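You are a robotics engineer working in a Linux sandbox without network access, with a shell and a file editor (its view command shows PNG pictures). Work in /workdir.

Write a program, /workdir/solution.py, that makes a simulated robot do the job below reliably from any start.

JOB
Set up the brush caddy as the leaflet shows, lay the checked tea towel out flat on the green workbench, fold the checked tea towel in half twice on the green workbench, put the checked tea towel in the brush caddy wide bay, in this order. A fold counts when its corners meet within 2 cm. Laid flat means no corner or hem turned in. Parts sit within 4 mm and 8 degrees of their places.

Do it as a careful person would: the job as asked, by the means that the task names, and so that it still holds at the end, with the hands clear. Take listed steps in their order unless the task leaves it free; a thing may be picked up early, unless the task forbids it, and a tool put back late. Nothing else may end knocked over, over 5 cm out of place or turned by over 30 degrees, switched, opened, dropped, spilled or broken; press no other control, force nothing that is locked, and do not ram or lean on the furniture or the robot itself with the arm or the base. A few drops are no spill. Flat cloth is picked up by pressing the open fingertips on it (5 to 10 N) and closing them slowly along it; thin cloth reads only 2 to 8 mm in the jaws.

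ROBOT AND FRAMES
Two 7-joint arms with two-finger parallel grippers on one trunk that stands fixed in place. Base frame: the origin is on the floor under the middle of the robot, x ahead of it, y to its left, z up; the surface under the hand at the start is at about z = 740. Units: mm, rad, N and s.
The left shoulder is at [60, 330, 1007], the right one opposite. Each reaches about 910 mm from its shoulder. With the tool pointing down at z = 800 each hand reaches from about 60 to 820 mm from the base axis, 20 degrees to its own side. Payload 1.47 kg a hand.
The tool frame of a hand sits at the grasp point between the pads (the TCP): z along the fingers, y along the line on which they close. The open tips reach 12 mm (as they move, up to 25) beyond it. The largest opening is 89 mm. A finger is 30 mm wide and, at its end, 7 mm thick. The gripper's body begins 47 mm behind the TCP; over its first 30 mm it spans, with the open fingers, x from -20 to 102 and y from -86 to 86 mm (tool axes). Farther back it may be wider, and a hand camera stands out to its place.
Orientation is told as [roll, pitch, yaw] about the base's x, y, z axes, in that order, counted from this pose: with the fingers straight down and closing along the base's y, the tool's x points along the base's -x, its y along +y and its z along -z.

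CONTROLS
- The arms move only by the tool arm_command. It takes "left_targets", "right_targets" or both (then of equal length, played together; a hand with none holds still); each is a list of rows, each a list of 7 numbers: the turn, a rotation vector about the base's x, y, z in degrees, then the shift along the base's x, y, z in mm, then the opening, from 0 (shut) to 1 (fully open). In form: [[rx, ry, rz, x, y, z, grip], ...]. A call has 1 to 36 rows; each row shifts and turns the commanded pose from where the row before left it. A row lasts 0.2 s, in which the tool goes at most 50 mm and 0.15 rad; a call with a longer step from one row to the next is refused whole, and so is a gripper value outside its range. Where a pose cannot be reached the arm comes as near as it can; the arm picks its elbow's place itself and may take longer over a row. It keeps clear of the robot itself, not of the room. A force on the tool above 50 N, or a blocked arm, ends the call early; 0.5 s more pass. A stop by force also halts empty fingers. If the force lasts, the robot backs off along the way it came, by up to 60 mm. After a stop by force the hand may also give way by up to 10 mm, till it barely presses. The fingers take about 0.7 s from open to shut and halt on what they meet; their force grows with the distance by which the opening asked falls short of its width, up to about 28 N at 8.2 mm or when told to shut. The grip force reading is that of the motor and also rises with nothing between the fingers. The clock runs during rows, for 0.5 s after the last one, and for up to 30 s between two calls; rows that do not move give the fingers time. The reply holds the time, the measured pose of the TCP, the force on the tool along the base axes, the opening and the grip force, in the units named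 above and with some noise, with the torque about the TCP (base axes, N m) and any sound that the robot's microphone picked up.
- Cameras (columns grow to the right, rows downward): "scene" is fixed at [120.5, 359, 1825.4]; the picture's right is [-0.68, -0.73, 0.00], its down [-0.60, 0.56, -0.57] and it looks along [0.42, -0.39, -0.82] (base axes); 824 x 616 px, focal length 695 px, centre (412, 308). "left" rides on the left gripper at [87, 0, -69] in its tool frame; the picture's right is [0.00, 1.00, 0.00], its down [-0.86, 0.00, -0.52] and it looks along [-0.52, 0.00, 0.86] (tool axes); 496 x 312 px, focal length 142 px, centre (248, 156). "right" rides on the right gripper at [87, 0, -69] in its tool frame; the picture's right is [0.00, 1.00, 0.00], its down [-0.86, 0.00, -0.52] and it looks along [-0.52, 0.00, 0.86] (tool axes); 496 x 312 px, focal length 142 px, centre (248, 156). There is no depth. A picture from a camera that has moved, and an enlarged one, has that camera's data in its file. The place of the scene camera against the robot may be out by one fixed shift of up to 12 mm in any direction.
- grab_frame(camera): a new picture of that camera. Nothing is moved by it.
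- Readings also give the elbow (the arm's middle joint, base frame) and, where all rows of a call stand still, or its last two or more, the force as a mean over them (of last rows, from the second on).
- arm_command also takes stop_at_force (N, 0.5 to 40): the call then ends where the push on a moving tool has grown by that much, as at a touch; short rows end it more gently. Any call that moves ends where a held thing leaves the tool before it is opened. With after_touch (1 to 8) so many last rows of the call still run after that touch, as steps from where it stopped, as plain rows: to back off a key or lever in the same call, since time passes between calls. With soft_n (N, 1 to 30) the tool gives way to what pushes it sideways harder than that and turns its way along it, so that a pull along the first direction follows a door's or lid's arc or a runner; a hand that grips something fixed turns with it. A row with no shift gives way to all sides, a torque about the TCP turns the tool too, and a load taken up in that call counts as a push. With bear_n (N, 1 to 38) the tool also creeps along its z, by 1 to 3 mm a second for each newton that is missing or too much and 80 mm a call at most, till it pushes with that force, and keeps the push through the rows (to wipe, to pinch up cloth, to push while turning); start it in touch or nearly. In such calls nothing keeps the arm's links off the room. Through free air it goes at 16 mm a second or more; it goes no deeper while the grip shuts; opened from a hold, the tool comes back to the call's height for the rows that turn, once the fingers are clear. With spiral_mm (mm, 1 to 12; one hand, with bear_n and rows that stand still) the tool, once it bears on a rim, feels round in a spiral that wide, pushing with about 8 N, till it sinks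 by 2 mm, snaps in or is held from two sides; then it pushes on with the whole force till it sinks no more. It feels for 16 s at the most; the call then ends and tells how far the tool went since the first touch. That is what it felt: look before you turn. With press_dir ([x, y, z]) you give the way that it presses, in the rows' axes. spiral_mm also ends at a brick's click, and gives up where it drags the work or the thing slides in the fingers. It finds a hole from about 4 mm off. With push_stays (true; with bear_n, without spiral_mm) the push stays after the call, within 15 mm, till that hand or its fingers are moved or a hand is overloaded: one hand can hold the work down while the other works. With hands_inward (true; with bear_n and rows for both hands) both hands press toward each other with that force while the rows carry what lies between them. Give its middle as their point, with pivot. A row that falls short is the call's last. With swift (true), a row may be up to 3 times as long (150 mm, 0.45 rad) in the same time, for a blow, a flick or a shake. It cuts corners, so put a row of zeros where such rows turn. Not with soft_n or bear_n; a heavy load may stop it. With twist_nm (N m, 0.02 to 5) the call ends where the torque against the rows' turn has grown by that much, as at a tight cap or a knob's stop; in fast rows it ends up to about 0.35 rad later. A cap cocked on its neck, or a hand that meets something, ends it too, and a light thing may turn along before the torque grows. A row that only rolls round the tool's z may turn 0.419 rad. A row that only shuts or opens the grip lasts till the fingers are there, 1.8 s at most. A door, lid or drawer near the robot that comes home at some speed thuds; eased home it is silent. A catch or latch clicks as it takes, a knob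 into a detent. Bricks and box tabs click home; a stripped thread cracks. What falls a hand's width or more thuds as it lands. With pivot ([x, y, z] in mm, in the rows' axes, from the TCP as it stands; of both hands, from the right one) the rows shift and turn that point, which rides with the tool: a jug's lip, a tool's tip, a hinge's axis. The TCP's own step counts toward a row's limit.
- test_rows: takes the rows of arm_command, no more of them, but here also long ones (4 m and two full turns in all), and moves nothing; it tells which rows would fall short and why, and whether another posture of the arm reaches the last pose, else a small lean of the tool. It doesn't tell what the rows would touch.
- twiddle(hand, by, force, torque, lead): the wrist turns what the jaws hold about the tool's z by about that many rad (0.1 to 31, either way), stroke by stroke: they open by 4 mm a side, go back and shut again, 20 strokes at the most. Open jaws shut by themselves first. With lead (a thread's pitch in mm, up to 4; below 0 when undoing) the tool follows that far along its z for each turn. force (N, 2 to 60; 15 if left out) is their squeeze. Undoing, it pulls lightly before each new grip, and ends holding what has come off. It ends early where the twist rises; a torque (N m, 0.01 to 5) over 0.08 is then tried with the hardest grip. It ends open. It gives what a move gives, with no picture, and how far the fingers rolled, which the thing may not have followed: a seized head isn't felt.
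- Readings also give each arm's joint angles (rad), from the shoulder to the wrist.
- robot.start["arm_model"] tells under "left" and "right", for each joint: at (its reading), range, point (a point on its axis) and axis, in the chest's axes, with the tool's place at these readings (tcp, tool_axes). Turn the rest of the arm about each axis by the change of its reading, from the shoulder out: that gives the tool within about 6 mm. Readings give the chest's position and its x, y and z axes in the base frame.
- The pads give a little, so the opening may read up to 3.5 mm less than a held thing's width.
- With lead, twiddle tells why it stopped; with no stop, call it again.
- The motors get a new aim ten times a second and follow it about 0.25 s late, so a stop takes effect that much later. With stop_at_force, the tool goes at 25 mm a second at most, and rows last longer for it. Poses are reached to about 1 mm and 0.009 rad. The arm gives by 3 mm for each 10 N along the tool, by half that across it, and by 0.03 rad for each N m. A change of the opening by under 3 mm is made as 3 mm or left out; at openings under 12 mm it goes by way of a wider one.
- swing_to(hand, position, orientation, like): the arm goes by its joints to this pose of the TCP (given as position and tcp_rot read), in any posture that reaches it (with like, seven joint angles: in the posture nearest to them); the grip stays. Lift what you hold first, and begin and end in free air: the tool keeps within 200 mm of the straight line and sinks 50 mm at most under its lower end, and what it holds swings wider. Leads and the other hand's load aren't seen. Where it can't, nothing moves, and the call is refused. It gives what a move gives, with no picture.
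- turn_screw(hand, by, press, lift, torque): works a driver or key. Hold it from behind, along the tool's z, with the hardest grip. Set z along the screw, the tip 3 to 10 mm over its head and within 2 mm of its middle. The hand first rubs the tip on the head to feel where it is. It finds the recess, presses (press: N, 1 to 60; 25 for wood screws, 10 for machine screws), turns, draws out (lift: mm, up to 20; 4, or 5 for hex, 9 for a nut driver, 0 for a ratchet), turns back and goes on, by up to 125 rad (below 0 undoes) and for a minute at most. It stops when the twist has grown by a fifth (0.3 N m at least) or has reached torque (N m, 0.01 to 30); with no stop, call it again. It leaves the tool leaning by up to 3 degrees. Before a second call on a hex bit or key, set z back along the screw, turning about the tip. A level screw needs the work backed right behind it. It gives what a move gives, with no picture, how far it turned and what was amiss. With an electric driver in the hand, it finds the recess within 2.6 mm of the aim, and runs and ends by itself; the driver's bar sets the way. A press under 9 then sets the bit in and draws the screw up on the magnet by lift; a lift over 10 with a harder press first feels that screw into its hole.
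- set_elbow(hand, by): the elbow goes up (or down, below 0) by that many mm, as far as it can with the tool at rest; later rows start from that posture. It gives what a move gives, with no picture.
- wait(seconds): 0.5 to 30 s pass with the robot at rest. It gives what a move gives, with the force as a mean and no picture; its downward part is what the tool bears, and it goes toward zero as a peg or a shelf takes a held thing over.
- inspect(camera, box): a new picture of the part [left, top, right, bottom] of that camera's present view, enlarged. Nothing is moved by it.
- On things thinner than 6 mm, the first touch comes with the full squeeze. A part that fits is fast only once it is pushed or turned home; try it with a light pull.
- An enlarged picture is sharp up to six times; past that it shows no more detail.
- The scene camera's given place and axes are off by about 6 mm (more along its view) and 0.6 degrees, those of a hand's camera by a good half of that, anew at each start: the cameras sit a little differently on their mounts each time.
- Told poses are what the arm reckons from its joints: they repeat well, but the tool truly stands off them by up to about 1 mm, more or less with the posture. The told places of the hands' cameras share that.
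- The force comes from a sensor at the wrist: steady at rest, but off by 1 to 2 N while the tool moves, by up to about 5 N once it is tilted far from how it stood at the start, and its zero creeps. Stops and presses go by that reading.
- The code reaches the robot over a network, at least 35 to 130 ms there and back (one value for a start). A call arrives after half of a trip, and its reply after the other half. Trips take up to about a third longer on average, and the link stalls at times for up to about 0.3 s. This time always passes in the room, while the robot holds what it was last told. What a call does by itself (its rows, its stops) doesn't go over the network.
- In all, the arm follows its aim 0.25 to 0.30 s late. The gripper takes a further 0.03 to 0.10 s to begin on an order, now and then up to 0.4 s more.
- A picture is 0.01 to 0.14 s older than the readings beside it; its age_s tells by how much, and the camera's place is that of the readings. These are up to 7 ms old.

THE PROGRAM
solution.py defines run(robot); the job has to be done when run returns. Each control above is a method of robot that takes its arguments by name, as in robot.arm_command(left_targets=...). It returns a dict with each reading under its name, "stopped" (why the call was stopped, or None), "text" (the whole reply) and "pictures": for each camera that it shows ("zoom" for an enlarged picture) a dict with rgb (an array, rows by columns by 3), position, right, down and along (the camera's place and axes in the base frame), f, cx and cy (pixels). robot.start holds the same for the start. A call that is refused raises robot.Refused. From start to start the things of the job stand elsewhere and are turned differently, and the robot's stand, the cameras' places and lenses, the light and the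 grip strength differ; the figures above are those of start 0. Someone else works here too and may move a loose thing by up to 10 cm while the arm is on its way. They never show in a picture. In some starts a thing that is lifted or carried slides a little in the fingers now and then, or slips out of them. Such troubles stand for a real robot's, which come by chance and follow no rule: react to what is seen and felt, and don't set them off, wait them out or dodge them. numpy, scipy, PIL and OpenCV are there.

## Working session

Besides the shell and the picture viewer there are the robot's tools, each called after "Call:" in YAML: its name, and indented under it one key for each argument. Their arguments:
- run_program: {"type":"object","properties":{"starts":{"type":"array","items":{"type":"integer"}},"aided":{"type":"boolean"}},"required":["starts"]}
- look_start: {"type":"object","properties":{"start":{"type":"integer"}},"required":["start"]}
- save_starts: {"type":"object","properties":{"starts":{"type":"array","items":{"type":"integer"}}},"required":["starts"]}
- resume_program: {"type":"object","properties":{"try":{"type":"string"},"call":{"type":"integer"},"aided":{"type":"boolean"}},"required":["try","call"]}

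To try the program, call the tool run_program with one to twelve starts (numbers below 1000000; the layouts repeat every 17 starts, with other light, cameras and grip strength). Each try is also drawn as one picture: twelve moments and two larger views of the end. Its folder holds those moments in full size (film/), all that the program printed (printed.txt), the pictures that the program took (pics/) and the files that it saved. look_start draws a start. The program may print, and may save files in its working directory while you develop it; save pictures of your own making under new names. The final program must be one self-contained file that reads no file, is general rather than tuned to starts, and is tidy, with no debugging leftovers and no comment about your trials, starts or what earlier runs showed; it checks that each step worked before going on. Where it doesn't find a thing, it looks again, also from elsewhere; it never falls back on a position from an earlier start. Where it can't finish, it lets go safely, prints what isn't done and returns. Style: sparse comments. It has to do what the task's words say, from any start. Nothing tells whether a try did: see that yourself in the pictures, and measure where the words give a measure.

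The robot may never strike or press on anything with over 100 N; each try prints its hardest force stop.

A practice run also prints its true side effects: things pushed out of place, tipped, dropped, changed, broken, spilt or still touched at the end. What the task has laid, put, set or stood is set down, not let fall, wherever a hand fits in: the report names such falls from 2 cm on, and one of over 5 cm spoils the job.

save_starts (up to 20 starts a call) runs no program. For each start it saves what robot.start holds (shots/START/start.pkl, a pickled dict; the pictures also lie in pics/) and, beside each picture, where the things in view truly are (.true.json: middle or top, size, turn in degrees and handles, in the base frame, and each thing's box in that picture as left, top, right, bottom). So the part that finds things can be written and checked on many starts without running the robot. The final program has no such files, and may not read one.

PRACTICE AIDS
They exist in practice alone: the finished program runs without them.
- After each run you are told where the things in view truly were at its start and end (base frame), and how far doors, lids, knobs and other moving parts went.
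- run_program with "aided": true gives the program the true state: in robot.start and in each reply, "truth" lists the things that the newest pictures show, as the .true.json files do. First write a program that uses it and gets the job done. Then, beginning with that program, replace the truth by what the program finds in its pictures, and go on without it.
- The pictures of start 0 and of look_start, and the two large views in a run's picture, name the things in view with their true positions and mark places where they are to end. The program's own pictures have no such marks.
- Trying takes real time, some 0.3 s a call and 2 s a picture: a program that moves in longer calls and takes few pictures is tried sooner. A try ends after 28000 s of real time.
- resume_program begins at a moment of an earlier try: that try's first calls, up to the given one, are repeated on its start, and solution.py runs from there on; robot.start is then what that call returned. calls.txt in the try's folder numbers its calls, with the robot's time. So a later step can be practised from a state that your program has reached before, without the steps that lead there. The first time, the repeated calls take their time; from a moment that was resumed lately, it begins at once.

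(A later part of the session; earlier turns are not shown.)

```bash
cd /workdir && wc -l src/*.py exp/*.py && cat build.py && cat tmp/par.json && cat src/00_head.py src/01_dev.py src/05_view.py
```

```text
    73 src/00_head.py
    72 src/01_dev.py
   143 src/05_view.py
    62 src/10_kin.py
   237 src/20_motion.py
    98 src/30_seen.py
   304 src/35_things.py
    71 src/40_vantage.py
   130 src/45_scene.py
   134 src/50_grasp.py
   287 src/55_assembly.py
    74 src/57_room.py
   177 src/60_towel_seen.py
   235 src/70_towel.py
   196 src/75_spread.py
    77 src/80_fold.py
     8 exp/a1.py
    11 exp/a2.py
    55 exp/base0.py
    14 exp/c2.py
    99 exp/common.py
    20 exp/e1.py
    27 exp/e2.py
    69 exp/f0.py
    19 exp/f1.py
    16 exp/g0.py
    10 exp/g1.py
    40 exp/g2.py
    50 exp/g3.py
    52 exp/h0.py
     7 exp/h1.py
    31 exp/k1.py
    29 exp/k2.py
    45 exp/s1.py
     9 exp/s2.py
    37 exp/t1.py
    20 exp/t10.py
     5 exp/t11.py
    17 exp/t2.py
    32 exp/t3.py
    25 exp/t4.py
    16 exp/t5.py
    25 exp/t6.py
    17 exp/t7.py
    48 exp/t8.py
    12 exp/t9.py
    43 exp/u0.py
    86 exp/u1.py
    13 exp/v1.py
     4 exp/v2.py
     7 exp/v3.py
     5 exp/v4.py
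    16 exp/v5.py
    20 exp/w0.py
    22 exp/w1.py
  3451 total
import sys,glob
dev='--final' not in sys.argv
extra=[a for a in sys.argv[1:] if not a.startswith('--')]
text=''.join(open(f).read() for f in sorted(glob.glob('/workdir/src/*.py'))+extra)
if not dev: text=''.join(l for l in text.splitlines(True) if not l.rstrip().endswith('# DEV'))
compile(text,'solution.py','exec')
open('/workdir/solution.py','w').write(text.rstrip()+'\n')
print(len(text.splitlines()),'lines')
{"o":-15,"by":27,"up":5,"shake":1}
"""Sets up the brush caddy, then spreads, folds and stows the tea towel. Units: mm, degrees, N."""
import copy

import cv2
import numpy as np
from scipy import ndimage
from scipy.optimize import least_squares
from scipy.spatial.transform import Rotation
from scipy.special import expit

UP = np.array([0.0, 0.0, 1.0])
TOOL_DOWN = np.diag([-1.0, 1.0, -1.0])
FULL_OPENING = 88.8
CAMERA = np.array([87.0, 0.0, -69.0])


class Failed(Exception):
    """A step that did not work."""


def norm(v):
    return float(np.linalg.norm(v))


def unit(v):
    v = np.asarray(v, float)
    return v / max(norm(v), 1e-9)


def at(xy, z):
    return np.array([xy[0], xy[1], z], float)


def heading(v):
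    return float(np.degrees(np.arctan2(v[1], v[0])))


def direction(angle):
    return np.array([np.cos(np.radians(angle)), np.sin(np.radians(angle))])


def perp(v):
    return np.array([-v[1], v[0]])


def wrap(angle, period=360.0):
    return (angle + period / 2) % period - period / 2


def turn(axis, angle):
    return cv2.Rodrigues(unit(axis) * np.radians(angle))[0]


def rotvec(R):
    return Rotation.from_matrix(R).as_rotvec()


def tool(yaw, pitch=0.0, roll=0.0):
    """Fingers down, the camera behind them as seen along yaw; pitch swings the tips forward, roll to the left."""
    return turn(UP, yaw) @ turn([0, 1, 0], -pitch) @ turn([1, 0, 0], roll) @ TOOL_DOWN


def split_pose(R):
    """An orientation as a lean of the fingers from the vertical (rotation vector) and a yaw."""
    axis = np.cross(-UP, R[:, 2])
    lean = unit(axis) * np.arctan2(norm(axis), -R[2, 2])
    return lean, heading(-(cv2.Rodrigues(-lean)[0] @ R)[:, 0])


def join_pose(lean, yaw):
    return cv2.Rodrigues(np.asarray(lean, float))[0] @ tool(yaw)


import time, pickle, json  # DEV
T0 = time.time()  # DEV
LOG = open("log.txt", "a")  # DEV
TRUTH = {}  # DEV
COUNT = [0]  # DEV
def log(*a):  # DEV
    print(*[np.round(x, 1).tolist() if isinstance(x, np.ndarray) else (round(float(x), 2) if isinstance(x, (float, np.floating)) else x) for x in a], file=LOG, flush=True)  # DEV
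def log_reply(r, rows, options):  # DEV
    extra = [l for l in r["text"].split("\n") if not l.startswith(("left_", "right_", "chest", "clock", "head")) and "joints allow" not in l]  # DEV
    for h in rows:  # DEV
        s = h.side  # DEV
        log("   .", r["clock"], "rt%d" % (time.time() - T0), s[0], len(rows[h]), r[s + "_position"], "y%.0f l%.0f j3 %.1f" % (split_pose(h.R)[1], np.degrees(norm(split_pose(h.R)[0])), h.q[2]), "F", r[s + "_wrist_force"], "g", r[s + "_opening"], r[s + "_grip_force"], options or "", " | ".join(extra)[:300])  # DEV
def note_truth(reply, data, camera, rig):  # DEV
    COUNT[0] += 1  # DEV
    if "truth" in reply:  # DEV
        TRUTH["all"] = reply["truth"]  # DEV
        for t in reply["truth"]: TRUTH[t["name"]] = t  # DEV
    with open("views.pkl", "ab") as f:  # DEV
        pickle.dump(dict(n=COUNT[0], camera=camera, data={k: v for k, v in data.items() if k != "rgb"}, truth=reply.get("truth"), clock=rig.reply["clock"], tag=TRUTH.get("tag"), mount=rig.hands[camera].lens.error.copy() if camera in rig.hands else None, state={k: v for k, v in rig.reply.items() if k.startswith(("left_", "right_"))}), f)  # DEV
def true_towel():  # DEV
    t = TRUTH.get("checked tea towel")  # DEV
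    if t is None: return None, 0  # DEV
    C = np.array(t["own_corners"])  # DEV
    log("TOWEL", C.astype(int).tolist(), t["lies_open"], t["top_z"], np.linalg.norm(C - np.roll(C, -1, 0), axis=1).round())  # DEV
    return C, t["lies_open"]  # DEV
def draw_cloth(cl, C=None, label="", marks=()):  # DEV
    im = np.uint8(cl.plan.rgb[..., ::-1]).copy(); px = lambda xy: tuple(int(round(a)) for a in (cl.plan.origin - xy[:2])[::-1])  # DEV
    if cl.found:  # DEV
        for p in cl.outline[::4]: cv2.circle(im, px(p), 0, (0, 0, 0), 1)  # DEV
        for c in cl.corners:  # DEV
            for h in c.hems: cv2.line(im, px(c.tip), px(c.tip + h * 28), (0, 255, 0) if c.score > -0.3 else (0, 128, 255), 1)  # DEV
            cv2.putText(im, "%.1f" % c.score, px(c.tip - c.inward * 22 + [-5, 15]), 0, 0.6, (0, 255, 255), 2)  # DEV
    if C is not None:  # DEV
        for k, c in enumerate(C): cv2.circle(im, px(c), 4, (0, 0, 255), 1); cv2.putText(im, str(k), px(c + [0, -5, 0]), 0, 0.6, (0, 0, 255), 2)  # DEV
    for m in marks: cv2.drawMarker(im, px(m), (255, 0, 255), 0, 14, 2)  # DEV
    cv2.putText(im, label, (5, im.shape[0] - 8), 0, 0.7, (0, 255, 255), 2)  # DEV
    return im  # DEV
SHOTS = [0]  # DEV
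def note_cloth(cl, label=""):  # DEV
    C, o = true_towel(); SHOTS[0] += 1  # DEV
    cv2.imwrite("plan%02d.png" % SHOTS[0], np.uint8(cl.plan.rgb[..., ::-1])); json.dump(dict(origin=cl.plan.origin.tolist(), truth=TRUTH.get("checked tea towel"), label=TRUTH.get("label", "")), open("plan%02d.json" % SHOTS[0], "w"))  # DEV
    cv2.imwrite("top%02d.png" % SHOTS[0], draw_cloth(cl, C, "%s %.2f %s" % (TRUTH.get("label", ""), o, label + (" a%.2f" % (cl.area / 87500) if cl.found else ""))))  # DEV
def true_miss(thing):  # DEV
    same = [t for t in TRUTH.get("all") or [] if t["name"].replace(" stencil", "").replace("caddy handle", "handle") == thing.name]  # DEV
    c = thing.centre + (45 * UP if thing.name == "handle" else 0)  # DEV
    if not same: return "?"  # DEV
    t = min(same, key=lambda t: norm(c - t["centre"]))  # DEV
    return "miss %s tilt %s yaw %s" % (np.round(c - t["centre"], 1).tolist(), t.get("tilt"), t.get("yaw"))  # DEV
def note(**k):  # DEV
    with open("notes.pkl", "ab") as f: pickle.dump(dict(n=COUNT[0], **{a: (b.__dict__ if hasattr(b, "__dict__") else b) for a, b in k.items()}), f)  # DEV
def which():  # DEV
    import os  # DEV
    return int(os.getcwd().split("start")[-1])  # DEV
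def save_state(scene, room):  # DEV
    d = dict(lens={s: h.lens.__dict__ for s, h in scene.rig.hands.items()}, front=scene.front, left_edge=scene.left_edge, moved=room.moved, things={n: getattr(scene, n) and getattr(scene, n).__dict__ for n in ("caddy", "board", "leaflet")}, calls=None)  # DEV
    pickle.dump(d, open("/workdir/tmp/state_%d.pkl" % which(), "wb")); log("SAVED at clock", scene.rig.reply["clock"])  # DEV
def load_state(robot):  # DEV
    d = pickle.load(open("/workdir/tmp/state_%d.pkl" % which(), "rb")); rig = Rig(robot); scene = Scene(rig); room = Room(scene)  # DEV
    for s, h in rig.hands.items(): h.lens.__dict__.update(d["lens"][s])  # DEV
    scene.front, scene.left_edge, room.moved, scene.calibrated, scene.surveys = d["front"], d["left_edge"], d["moved"], set(rig.hands.values()), 1  # DEV
    for n, kind in (("caddy", Caddy), ("board", Board), ("leaflet", Leaflet)):  # DEV
        t = d["things"][n]; setattr(scene, n, t and kind(*t["xy"], t["yaw"], t["rise"]))  # DEV
    return rig, scene, room  # DEV
def mark(name):  # DEV
    log("MARK", name); TRUTH["label"] = name  # DEV
def spy(T, label, p=None, half=150):  # DEV
    if "scene" not in TRUTH: TRUTH["scene"] = T.rig.picture("scene")  # DEV
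    u = np.clip(TRUTH["scene"].project(np.array(T.right.p + [0, 60, -100] if p is None else p, float)), [half, half * .75], [824 - half, 616 - half * .75]); T.rig.picture("scene", [u[0] - half, u[1] - half * .75, u[0] + half, u[1] + half * .75])  # DEV
    t = TRUTH.get("checked tea towel")  # DEV
    if t is None: return  # DEV
    C = np.array(t["own_corners"]); log("SPY", label, COUNT[0], C.astype(int).tolist(), t["lies_open"], np.linalg.norm(C[:, None] - C, axis=-1)[np.triu_indices(4, 1)].round().astype(int).tolist(), T.left.opening, T.right.opening)  # DEV
PAR = json.load(open("/workdir/tmp/par.json"))  # DEV
# ---------------------------------------------------------------- pictures

class Lens:
    """What is learnt about a hand camera: how it truly sits (a turn and a shift in its own axes) and its colour cast."""

    def __init__(self):
        self.error = np.zeros(6)
        self.cast = np.zeros(2)


def lookup(image, pixels):
    flat = np.float32(pixels).reshape(-1, 2)
    padded = np.vstack([flat, np.zeros((512 - len(flat) % 512, 2), np.float32)]).reshape(-1, 512, 2)
    values = cv2.remap(image, padded, None, cv2.INTER_LINEAR, borderMode=cv2.BORDER_REPLICATE)
    return values.reshape(-1, *image.shape[2:])[:len(flat)].reshape(pixels.shape[:-1] + image.shape[2:])


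class View:
    """A picture with the geometry of its camera."""

    def __init__(self, data, lens=None):
        self.rgb = np.ascontiguousarray(data["rgb"])
        self.smooth = cv2.GaussianBlur(np.float32(self.rgb), (0, 0), 0.8)
        self.level = cv2.blur(self.smooth, (9, 9)) + 8
        self.height, self.width = self.rgb.shape[:2]
        self.f, self.centre = float(data["f"]), np.array([data["cx"], data["cy"]], float) - 0.5
        u, _, vt = np.linalg.svd(np.array([data["right"], data["down"], data["along"]], float).T)
        self.told = np.array(data["position"], float), u @ vt
        self.lens = lens or Lens()
        self.maps, self.hidden = {}, None

    @property
    def eye(self):
        return self.told[0] + self.told[1] @ self.lens.error[3:]

    @property
    def axes(self):
        return self.told[1] @ cv2.Rodrigues(self.lens.error[:3])[0]

    def project(self, points):
        local = (np.asarray(points, float) - self.eye) @ self.axes
        return self.centre + self.f * local[..., :2] / np.maximum(local[..., 2:], 1.0)

    def inside(self, pixels, margin=0.0):
        u, v = pixels[..., 0], pixels[..., 1]
        framed = (u >= margin) & (v >= margin) & (u <= self.width - 1 - margin) & (v <= self.height - 1 - margin)
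        return framed if self.hidden is None else framed & (lookup(self.hidden, pixels) == 0)

    def without(self, bodies):
        """The view less what is behind the bodies, each a convex set of points."""
        view = copy.copy(self)
        view.hidden = np.zeros((self.height, self.width), np.uint8) if self.hidden is None else self.hidden.copy()
        for points in bodies:
            ahead = points[(points - self.eye) @ self.axes[:, 2] > 15]
            if len(ahead) > 2:
                cv2.fillConvexPoly(view.hidden, cv2.convexHull(np.int32(self.project(ahead))), 1)
        return view

    def across(self, points, tangents):
        """Where contour points appear, and a step of one millimetre across the contour, to its left."""
        pixels = self.project(points)
        along = self.project(points + tangents) - pixels
        scale = self.f / np.maximum((points - self.eye) @ self.axes[:, 2], 1.0)
        return pixels, along[:, ::-1] * [1, -1] * (scale / (np.linalg.norm(along, axis=1) + 1e-9))[:, None]

    def contrast(self, pixels, steps, signs, level):
        """The step in colour over each point; with a sign, only a step to brighter or darker on the left counts."""
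        steps = steps * (np.maximum(0.5 * np.linalg.norm(steps, axis=-1), 1.3) / np.linalg.norm(steps, axis=-1))[..., None]
        change = (lookup(self.smooth, pixels + steps) - lookup(self.smooth, pixels - steps)) / level
        grey = change.mean(-1)
        plain = np.sqrt(grey ** 2 + 4 * ((change - grey[..., None]) ** 2).mean(-1))
        return np.where(signs == 0, plain, signs * grey) * self.inside(pixels, 3)

    def edges(self, points, tangents, signs, reach):
        """The strongest edge within reach of each contour point: its pixel, the step across it and a weight."""
        pixels, steps = self.across(points, tangents)
        offsets = np.linspace(-reach, reach, 25)
        strength = self.contrast(pixels[:, None] + offsets[:, None] * steps[:, None], steps[:, None], signs[:, None],
                                 lookup(self.level, pixels)[:, None])
        inner = strength[:, 1:-1]
        peaks = np.where((inner >= strength[:, :-2]) & (inner >= strength[:, 2:]), np.maximum(inner, 0), 0)
        k = 1 + np.argmax(np.sqrt(peaks) * (1 - 0.5 * (offsets[1:-1] / reach) ** 2), axis=1)
        a, b, c = (strength[np.arange(len(k)), k + i] for i in (-1, 0, 1))
        shift = offsets[k] + np.clip((a - c) / np.minimum(a - 2 * b + c, -1e-6) / 2, -0.5, 0.5) * reach / 12
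        weights = np.clip((peaks[np.arange(len(k)), k - 1] - 0.05) / 0.12, 0, 1)
        return pixels + shift[:, None] * steps, steps / (steps ** 2).sum(1, keepdims=True), weights


def arc(centre, u, v, radius, start, end, n, sign=0):
    """A contour round centre from u toward v, as points, tangents and the sign of its contrast."""
    angles = np.radians(start + (end - start) * (np.arange(n) + 0.5) / n)[:, None]
    return (centre + radius * (np.cos(angles) * u + np.sin(angles) * v),
            np.cos(angles) * v - np.sin(angles) * u, np.full(n, sign))


def ring(centre, radius, n=24, sign=0):
    return arc(centre, *np.eye(3)[:2], radius, 0, 360, n, sign)


def line(a, b, n, sign=0):
    return a + np.outer((np.arange(n) + 0.5) / n, b - a), np.tile(unit(b - a), (n, 1)), np.full(n, sign)


def joined(*contours):
    return tuple(np.concatenate(parts) for parts in zip(*contours))


def slide(views, contours, guess, reach):
    """The guess shifted in its first two values to where its contours meet the most edge."""
    shifts = np.stack(np.meshgrid(*[np.arange(-reach, reach + 0.1, 1.0)] * 2), -1).reshape(-1, 2)
    score = np.zeros(len(shifts))
    for view in views:
        points, tangents, signs = contours(guess, view)
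        pixels = view.project(points + np.c_[shifts, np.zeros(len(shifts))][:, None])
        strength = view.contrast(pixels, view.across(points, tangents)[1], signs, lookup(view.level, pixels))
        score += np.clip(strength, -0.2, 0.35).sum(1)
    return np.r_[guess[:2] + shifts[score.argmax()], guess[2:]]


def refine(views, contours, guess, spread, reaches=(3.0, 1.8, 1.2)):
    """Fits the values behind contours(values, view) to the edges; returns them and the share of points that agree."""
    values = guess = np.array(guess, float)
    spread = np.array(spread, float)

    def misses(x):
        shapes = [contours(x, view)[0] for view in views]
        return np.concatenate([((view.project(points) - pixels) * steps).sum(1)
                               for view, points, (pixels, steps, _) in zip(views, shapes, found)])

    for reach in reaches:
        found = [view.edges(*contours(values, view), reach) for view in views]
        weights = np.concatenate([w for *_, w in found])
        for _ in range(4):
            miss = misses(values)
            J = np.stack([(misses(values + step) - miss) / 0.01 for step in np.diag(spread) * 0.01], 1)
            w = weights / (1 + (miss / (reach / 3)) ** 2) / 0.5
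            values = values - spread * np.linalg.solve(J.T @ (J * w[:, None]) + np.eye(len(values)),
                                                       J.T @ (w * miss) + (values - guess) / spread)
    agree = (weights * (np.abs(misses(values)) < 0.7)).sum()
    seen = sum(view.inside(view.project(contours(values, view)[0]), 3).sum() for view in views)
    return values, agree / max(seen, len(weights) / 3)
```

```bash
cd /workdir && cat src/10_kin.py src/20_motion.py
```

```text
# ---------------------------------------------------------------- kinematics

JOINT_ROOM = np.array([0.2, 0.2, 0.2, 0.62, 0.3, 0.2, 0.2])


class Chain:
    """Forward and inverse kinematics of one arm, in the base frame."""

    def __init__(self, start, side):
        model = start["arm_model"][side]
        axes, origin = np.array(start["chest axes"]).T, np.array(start["chest position"])
        self.zero = np.array(model["at"])
        self.low, self.high = np.array(model["range"]).T
        self.points = np.array(model["point"]) @ axes.T + origin
        self.axes = np.array([unit(a) for a in model["axis"]]) @ axes.T
        self.tcp = axes @ np.array(model["tcp"]) + origin
        self.frame = axes @ np.array(model["tool_axes"]).T
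        self.shoulder = self.points[0]
        self.sign = np.sign(self.axes[0][2])

    def forward(self, q):
        R, t = np.eye(3), np.zeros(3)
        points, axes = np.zeros((7, 3)), np.zeros((7, 3))
        for i in range(7):
            points[i], axes[i] = R @ self.points[i] + t, R @ self.axes[i]
            step = cv2.Rodrigues(axes[i] * (q[i] - self.zero[i]))[0]
            R, t = step @ R, step @ (t - points[i]) + points[i]
        return R @ self.tcp + t, R @ self.frame, points, axes

    def track(self, q, p, R, rounds=40, swivel=0.0):
        """Joint angles near q for a pose, with the elbow kept up; None if it is out of reach."""
        q = np.array(q, float)
        for n in range(rounds):
            now, frame, points, axes = self.forward(q)
            error = np.r_[(p - now) / 300, cv2.Rodrigues(R @ frame.T)[0].ravel()]
            if n > 2 and norm(error) < 0.003:
                return q
            J = np.vstack([np.cross(axes, now - points).T / 300, axes.T])
            inverse = J.T @ np.linalg.inv(J @ J.T + 1e-3 * np.eye(6))
            step = inverse @ error
            if n < 6:
                step -= (np.eye(7) - inverse @ J)[:, 2] * 0.4 * (q[2] - swivel)
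            q += step * min(1.0, 0.4 / max(np.abs(step).max(), 1e-9))
        return None

    def posture(self, p, R, swivel=0.0):
        """The elbow-up posture for a pose, whatever the joint limits; None if it is out of reach."""
        q = np.array([self.sign * np.radians(heading(p - self.shoulder)), 0.0, 0, 1.7, 0, 1.2, 0])
        q[6] -= self.sign * np.radians(wrap(split_pose(R)[1] - split_pose(self.forward(q)[1])[1]))
        q = self.track(q, p, R, 60, swivel)
        if q is not None:
            q[[4, 6]] = wrap(q[[4, 6]], 2 * np.pi)
        return q

    def solve(self, p, R, swivel=0.0):
        """The same, but only if it leaves every joint some room."""
        q = self.posture(np.asarray(p, float), R, swivel)
        if q is None or np.any(q < self.low + JOINT_ROOM) or np.any(q > self.high - np.minimum(JOINT_ROOM, 0.3)):
            return None
        return q


# ---------------------------------------------------------------- motion

class Hand:
    """One arm with its gripper and camera."""

    def __init__(self, rig, side):
        self.rig, self.side = rig, side
        self.chain = Chain(rig.reply, side)
        self.grip = FULL_OPENING if self.opening > 85 else self.opening
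        self.grip = 0.0 if self.read("grip_force") > 15 else self.grip  # DEV
        self.lens = Lens()

    def read(self, name):
        return self.rig.reply[f"{self.side}_{name}"]

    @property
    def p(self):
        return np.array(self.read("position"), float)

    @property
    def R(self):
        return Rotation.from_euler("xyz", self.read("tcp_rot")).as_matrix() @ TOOL_DOWN

    @property
    def tip(self):
        return self.p + TIP * self.R[:, 2]

    @property
    def yaw(self):
        return split_pose(self.R)[1]

    @property
    def q(self):
        return np.array(self.read("joint angles"), float)

    @property
    def opening(self):
        return float(self.read("opening"))

    @property
    def force(self):
        return np.array(self.rig.reply.get(f"{self.side}_mean force", self.read("wrist_force")), float)

    @property
    def moment(self):
        return np.array(self.read("moment"), float)

    def bearing(self, p):
        return heading(np.asarray(p)[:2] - self.chain.shoulder[:2])

    def reaches(self, p, R):
        return self.chain.solve(np.asarray(p, float), R) is not None

    def leaning(self, p, R, pivot, rise=0.0):
        """The pose leant about a pivot just enough to reach it, and that much higher; unchanged if no lean helps."""
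        axis = at(-perp(direction(self.bearing(pivot))), 0)
        far = norm(pivot[:2] - self.chain.shoulder[:2]) > 450
        for angle in range(0, 67, 3) if far else range(0, -43, -3):
            lean = turn(axis, angle)
            pose = pivot + lean @ (p - pivot), lean @ R
            if self.reaches(*pose) and (not rise or self.reaches(pose[0] + rise * UP, pose[1])):
                return pose
        return p, R

    def pose(self, p, yaw, rise=0.0):
        """A pose at p with the fingers down, as nearly as the arm's reach allows."""
        p = np.asarray(p, float)
        return self.leaning(p, tool(yaw), p, rise)

    def tip_pose(self, tip, R, rise=0.0):
        """The pose that has the fingertips at a place, leant as far as the arm's reach needs."""
        return self.leaning(tip - TIP * R[:, 2], R, tip, rise)

    def allows(self, p, yaw):
        """The yaw nearest to the one given that the wrist can take at p."""
        off = wrap(yaw - self.bearing(p))
        return yaw - off + np.copysign(max(abs(off), 24), off)

    def leg(self, start, end, q, speed, spin):
        """Poses along a straight line, turning the way round that the wrist allows."""
        (p0, R0), (p1, R1) = start, end
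        (lean0, yaw0), (lean1, yaw1) = split_pose(R0), split_pose(R1)
        short = wrap(yaw1 - yaw0)
        best = None
        for swing in (short, short - np.copysign(360, short)):
            angle = abs(swing) + np.degrees(norm(lean1 - lean0))
            n = max(1, int(np.ceil(max(norm(p1 - p0) / speed, angle / spin) - 1e-6)))
            poses = [(p0 + (p1 - p0) * s, join_pose(lean0 + (lean1 - lean0) * s, yaw0 + swing * s))
                     for s in np.arange(1, n + 1) / n]
            now, slack = q, 1.0
            for pose in poses:
                after = self.chain.track(now, *pose)
                now = now if after is None else after
                slack = min(slack, np.pi - 0.09 - np.abs(now[[4, 6]]).max())
            if best is None or slack > max(best[0] + 0.05, -0.02):
                best = slack, poses, now
            if slack > -0.02:
                break
        return best[1], best[2]

    def path(self, *stops, speed=45.0, spin=8.0):
        """The poses, row by row, through the stops: points, or (point, orientation) pairs."""
        poses, q = [(self.p, self.R)], self.chain.posture(self.p, self.R)
        if q is None:
            q = self.q
        q[6] = self.q[6] + wrap(q[6] - self.q[6], 2 * np.pi)
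        for stop in stops:
            p, R = stop if isinstance(stop, tuple) else (stop, poses[-1][1])
            more, q = self.leg(poses[-1], (np.asarray(p, float), R), q, speed, spin)
            poses += more
        return poses

    def rows(self, *stops, speed=45.0, spin=8.0, grip=None):
        if grip is not None:
            self.grip = grip
        poses = self.path(*stops, speed=speed, spin=spin)
        return [self.row(b[0] - a[0], np.degrees(rotvec(b[1] @ a[1].T))) for a, b in zip(poses, poses[1:])]

    def row(self, shift=(0, 0, 0), spin=(0, 0, 0)):
        return [*map(float, spin), *map(float, shift), float(np.clip(self.grip / FULL_OPENING, 0, 1))]

    def play(self, rows, **options):
        return self.rig.play({self: rows}, **options)

    def move(self, *stops, speed=45.0, spin=8.0, grip=None, **options):
        return self.play(self.rows(*stops, speed=speed, spin=spin, grip=grip), **options)

    def travel(self, p, R):
        """Goes to a pose in free air, by a swing of the whole arm where straight rows will not do."""
        self.move((p, R))
        if abs(self.q[2]) > 0.6:
            self.raise_elbow()
        if not self.is_at(p, R):
            self.move((p, R))
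        if not self.is_at(p, R):
            self.move(self.leaning(at(self.p, max(self.p[2], BENCH + 280)), self.R, self.p))
            self.swing(*self.leaning(at(p, max(p[2], BENCH + 280)), R, p))
            self.move((p, R))
        if not self.is_at(p, R):
            raise Failed(f"the {self.side} hand did not get to its place")

    def raise_elbow(self):
        try:
            self.rig.reply = self.rig.robot.set_elbow(hand=self.side, by=200)
        except self.rig.robot.Refused as e:
            log("elbow refused", e)  # DEV
            return
        log_reply(self.rig.reply, {self: []}, {"elbow": self.q.tolist()})  # DEV

    def is_at(self, p, R):
        return norm(self.p - p) < 5 and norm(rotvec(R @ self.R.T)) < 0.06

    def swing(self, p, R, swivel=0.0):
        """Goes through free air into the elbow-up posture for a pose."""
        like = self.chain.solve(p, R, swivel)
        like = self.chain.solve(p, R) if like is None else like
        if like is None:
            return False
        try:
            self.rig.reply = self.rig.robot.swing_to(
                hand=self.side, position=[float(x) for x in p], like=[float(x) for x in like],
                orientation=[float(x) for x in Rotation.from_matrix(R @ TOOL_DOWN).as_euler("xyz")])
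        except self.rig.robot.Refused as e:
            log("swing refused", e)  # DEV
            return False
        log_reply(self.rig.reply, {self: []}, {"swing": self.q.tolist()})  # DEV
        return True

    def shift(self, by, speed=45.0, **options):
        n = max(1, int(np.ceil(norm(by) / speed)))
        return self.play([self.row(np.asarray(by, float) / n)] * n, **options)

    def grip_rows(self, opening, steps=1):
        rows = []
        for self.grip in np.linspace(min(self.grip, self.opening) if opening < self.grip else self.opening,
                                     opening, steps + 1)[1:]:
            rows.append(self.row())
        return rows

    def set_grip(self, opening, steps=1):
        return self.play(self.grip_rows(opening, steps) + [self.row()])

    def picture(self, box=None):
        return self.rig.picture(self.side, box)


class Rig:
    """The robot with its latest readings."""

    def __init__(self, robot):
        self.robot, self.reply = robot, robot.start
        self.left, self.right = Hand(self, "left"), Hand(self, "right")
        self.hands = {"left": self.left, "right": self.right}

    def play(self, rows, **options):
        """Plays the rows of one or both hands; returns why they were cut short, if they were."""
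        n = max(len(r) for r in rows.values())
        rows = {hand: r + [hand.row()] * (n - len(r)) for hand, r in rows.items()}
        for i in range(0, n, 36):
            self.reply = self.robot.arm_command(**{f"{h.side}_targets": r[i:i + 36] for h, r in rows.items()}, **options)
            log_reply(self.reply, rows, options)  # DEV
            if self.reply["stopped"]:
                return self.reply["stopped"]
        return None

    def together(self, *stops, speed=40.0):
        """Takes both hands through stops, each a pair (left, right) of (fingertip place, orientation)."""
        hands = self.left, self.right
        rows, poses, now = {h: [] for h in hands}, [(h.p, h.R) for h in hands], [(h.tip, h.R) for h in hands]
        for stop in stops:
            pieces = int(np.ceil(max(norm(b[0] - a[0]) for a, b in zip(now, stop)) / (3 * speed) + 1e-6))
            for s in np.arange(1, pieces + 1) / pieces:
                goals = [h.tip_pose(a[0] + s * (b[0] - a[0]), cv2.Rodrigues(s * rotvec(b[1] @ a[1].T))[0] @ a[1])
                         for h, a, b in zip(hands, now, stop)]
                log("DUET", [(h.reaches(*g), int(np.degrees(norm(split_pose(g[1])[0])))) for h, g in zip(hands, goals)], (lambda a, b: np.linalg.norm(a[:, None] - b, axis=-1).min())(*[p + gripper(0) @ R.T for p, R in goals]))  # DEV
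                steps = [(b[0] - a[0], np.degrees(rotvec(b[1] @ a[1].T))) for a, b in zip(poses, goals)]
                n = int(np.ceil(max(max(norm(shift) / speed, norm(spin) / 7.5, 0.5) for shift, spin in steps)))
                for hand, (shift, spin) in zip(hands, steps):
                    rows[hand] += [hand.row(shift / n, spin / n)] * n
                poses = goals
            now = stop
        if self.play(rows) or any(norm(h.p - pose[0]) > 15 for h, pose in zip(hands, poses)):
            raise Failed("the hands did not get to their places")

    def wait(self, seconds=0.5):
        self.reply = self.robot.wait(seconds=seconds)

    def picture(self, camera, box=None):
        if box is None:
            reply = self.robot.grab_frame(camera=camera)
        else:
            reply = self.robot.inspect(camera=camera, box=[int(b) for b in box])
        data = reply["pictures"][camera if box is None else "zoom"]
        note_truth(reply, data, camera, self)  # DEV
        return View(data, self.hands[camera].lens if camera in self.hands else None)
```

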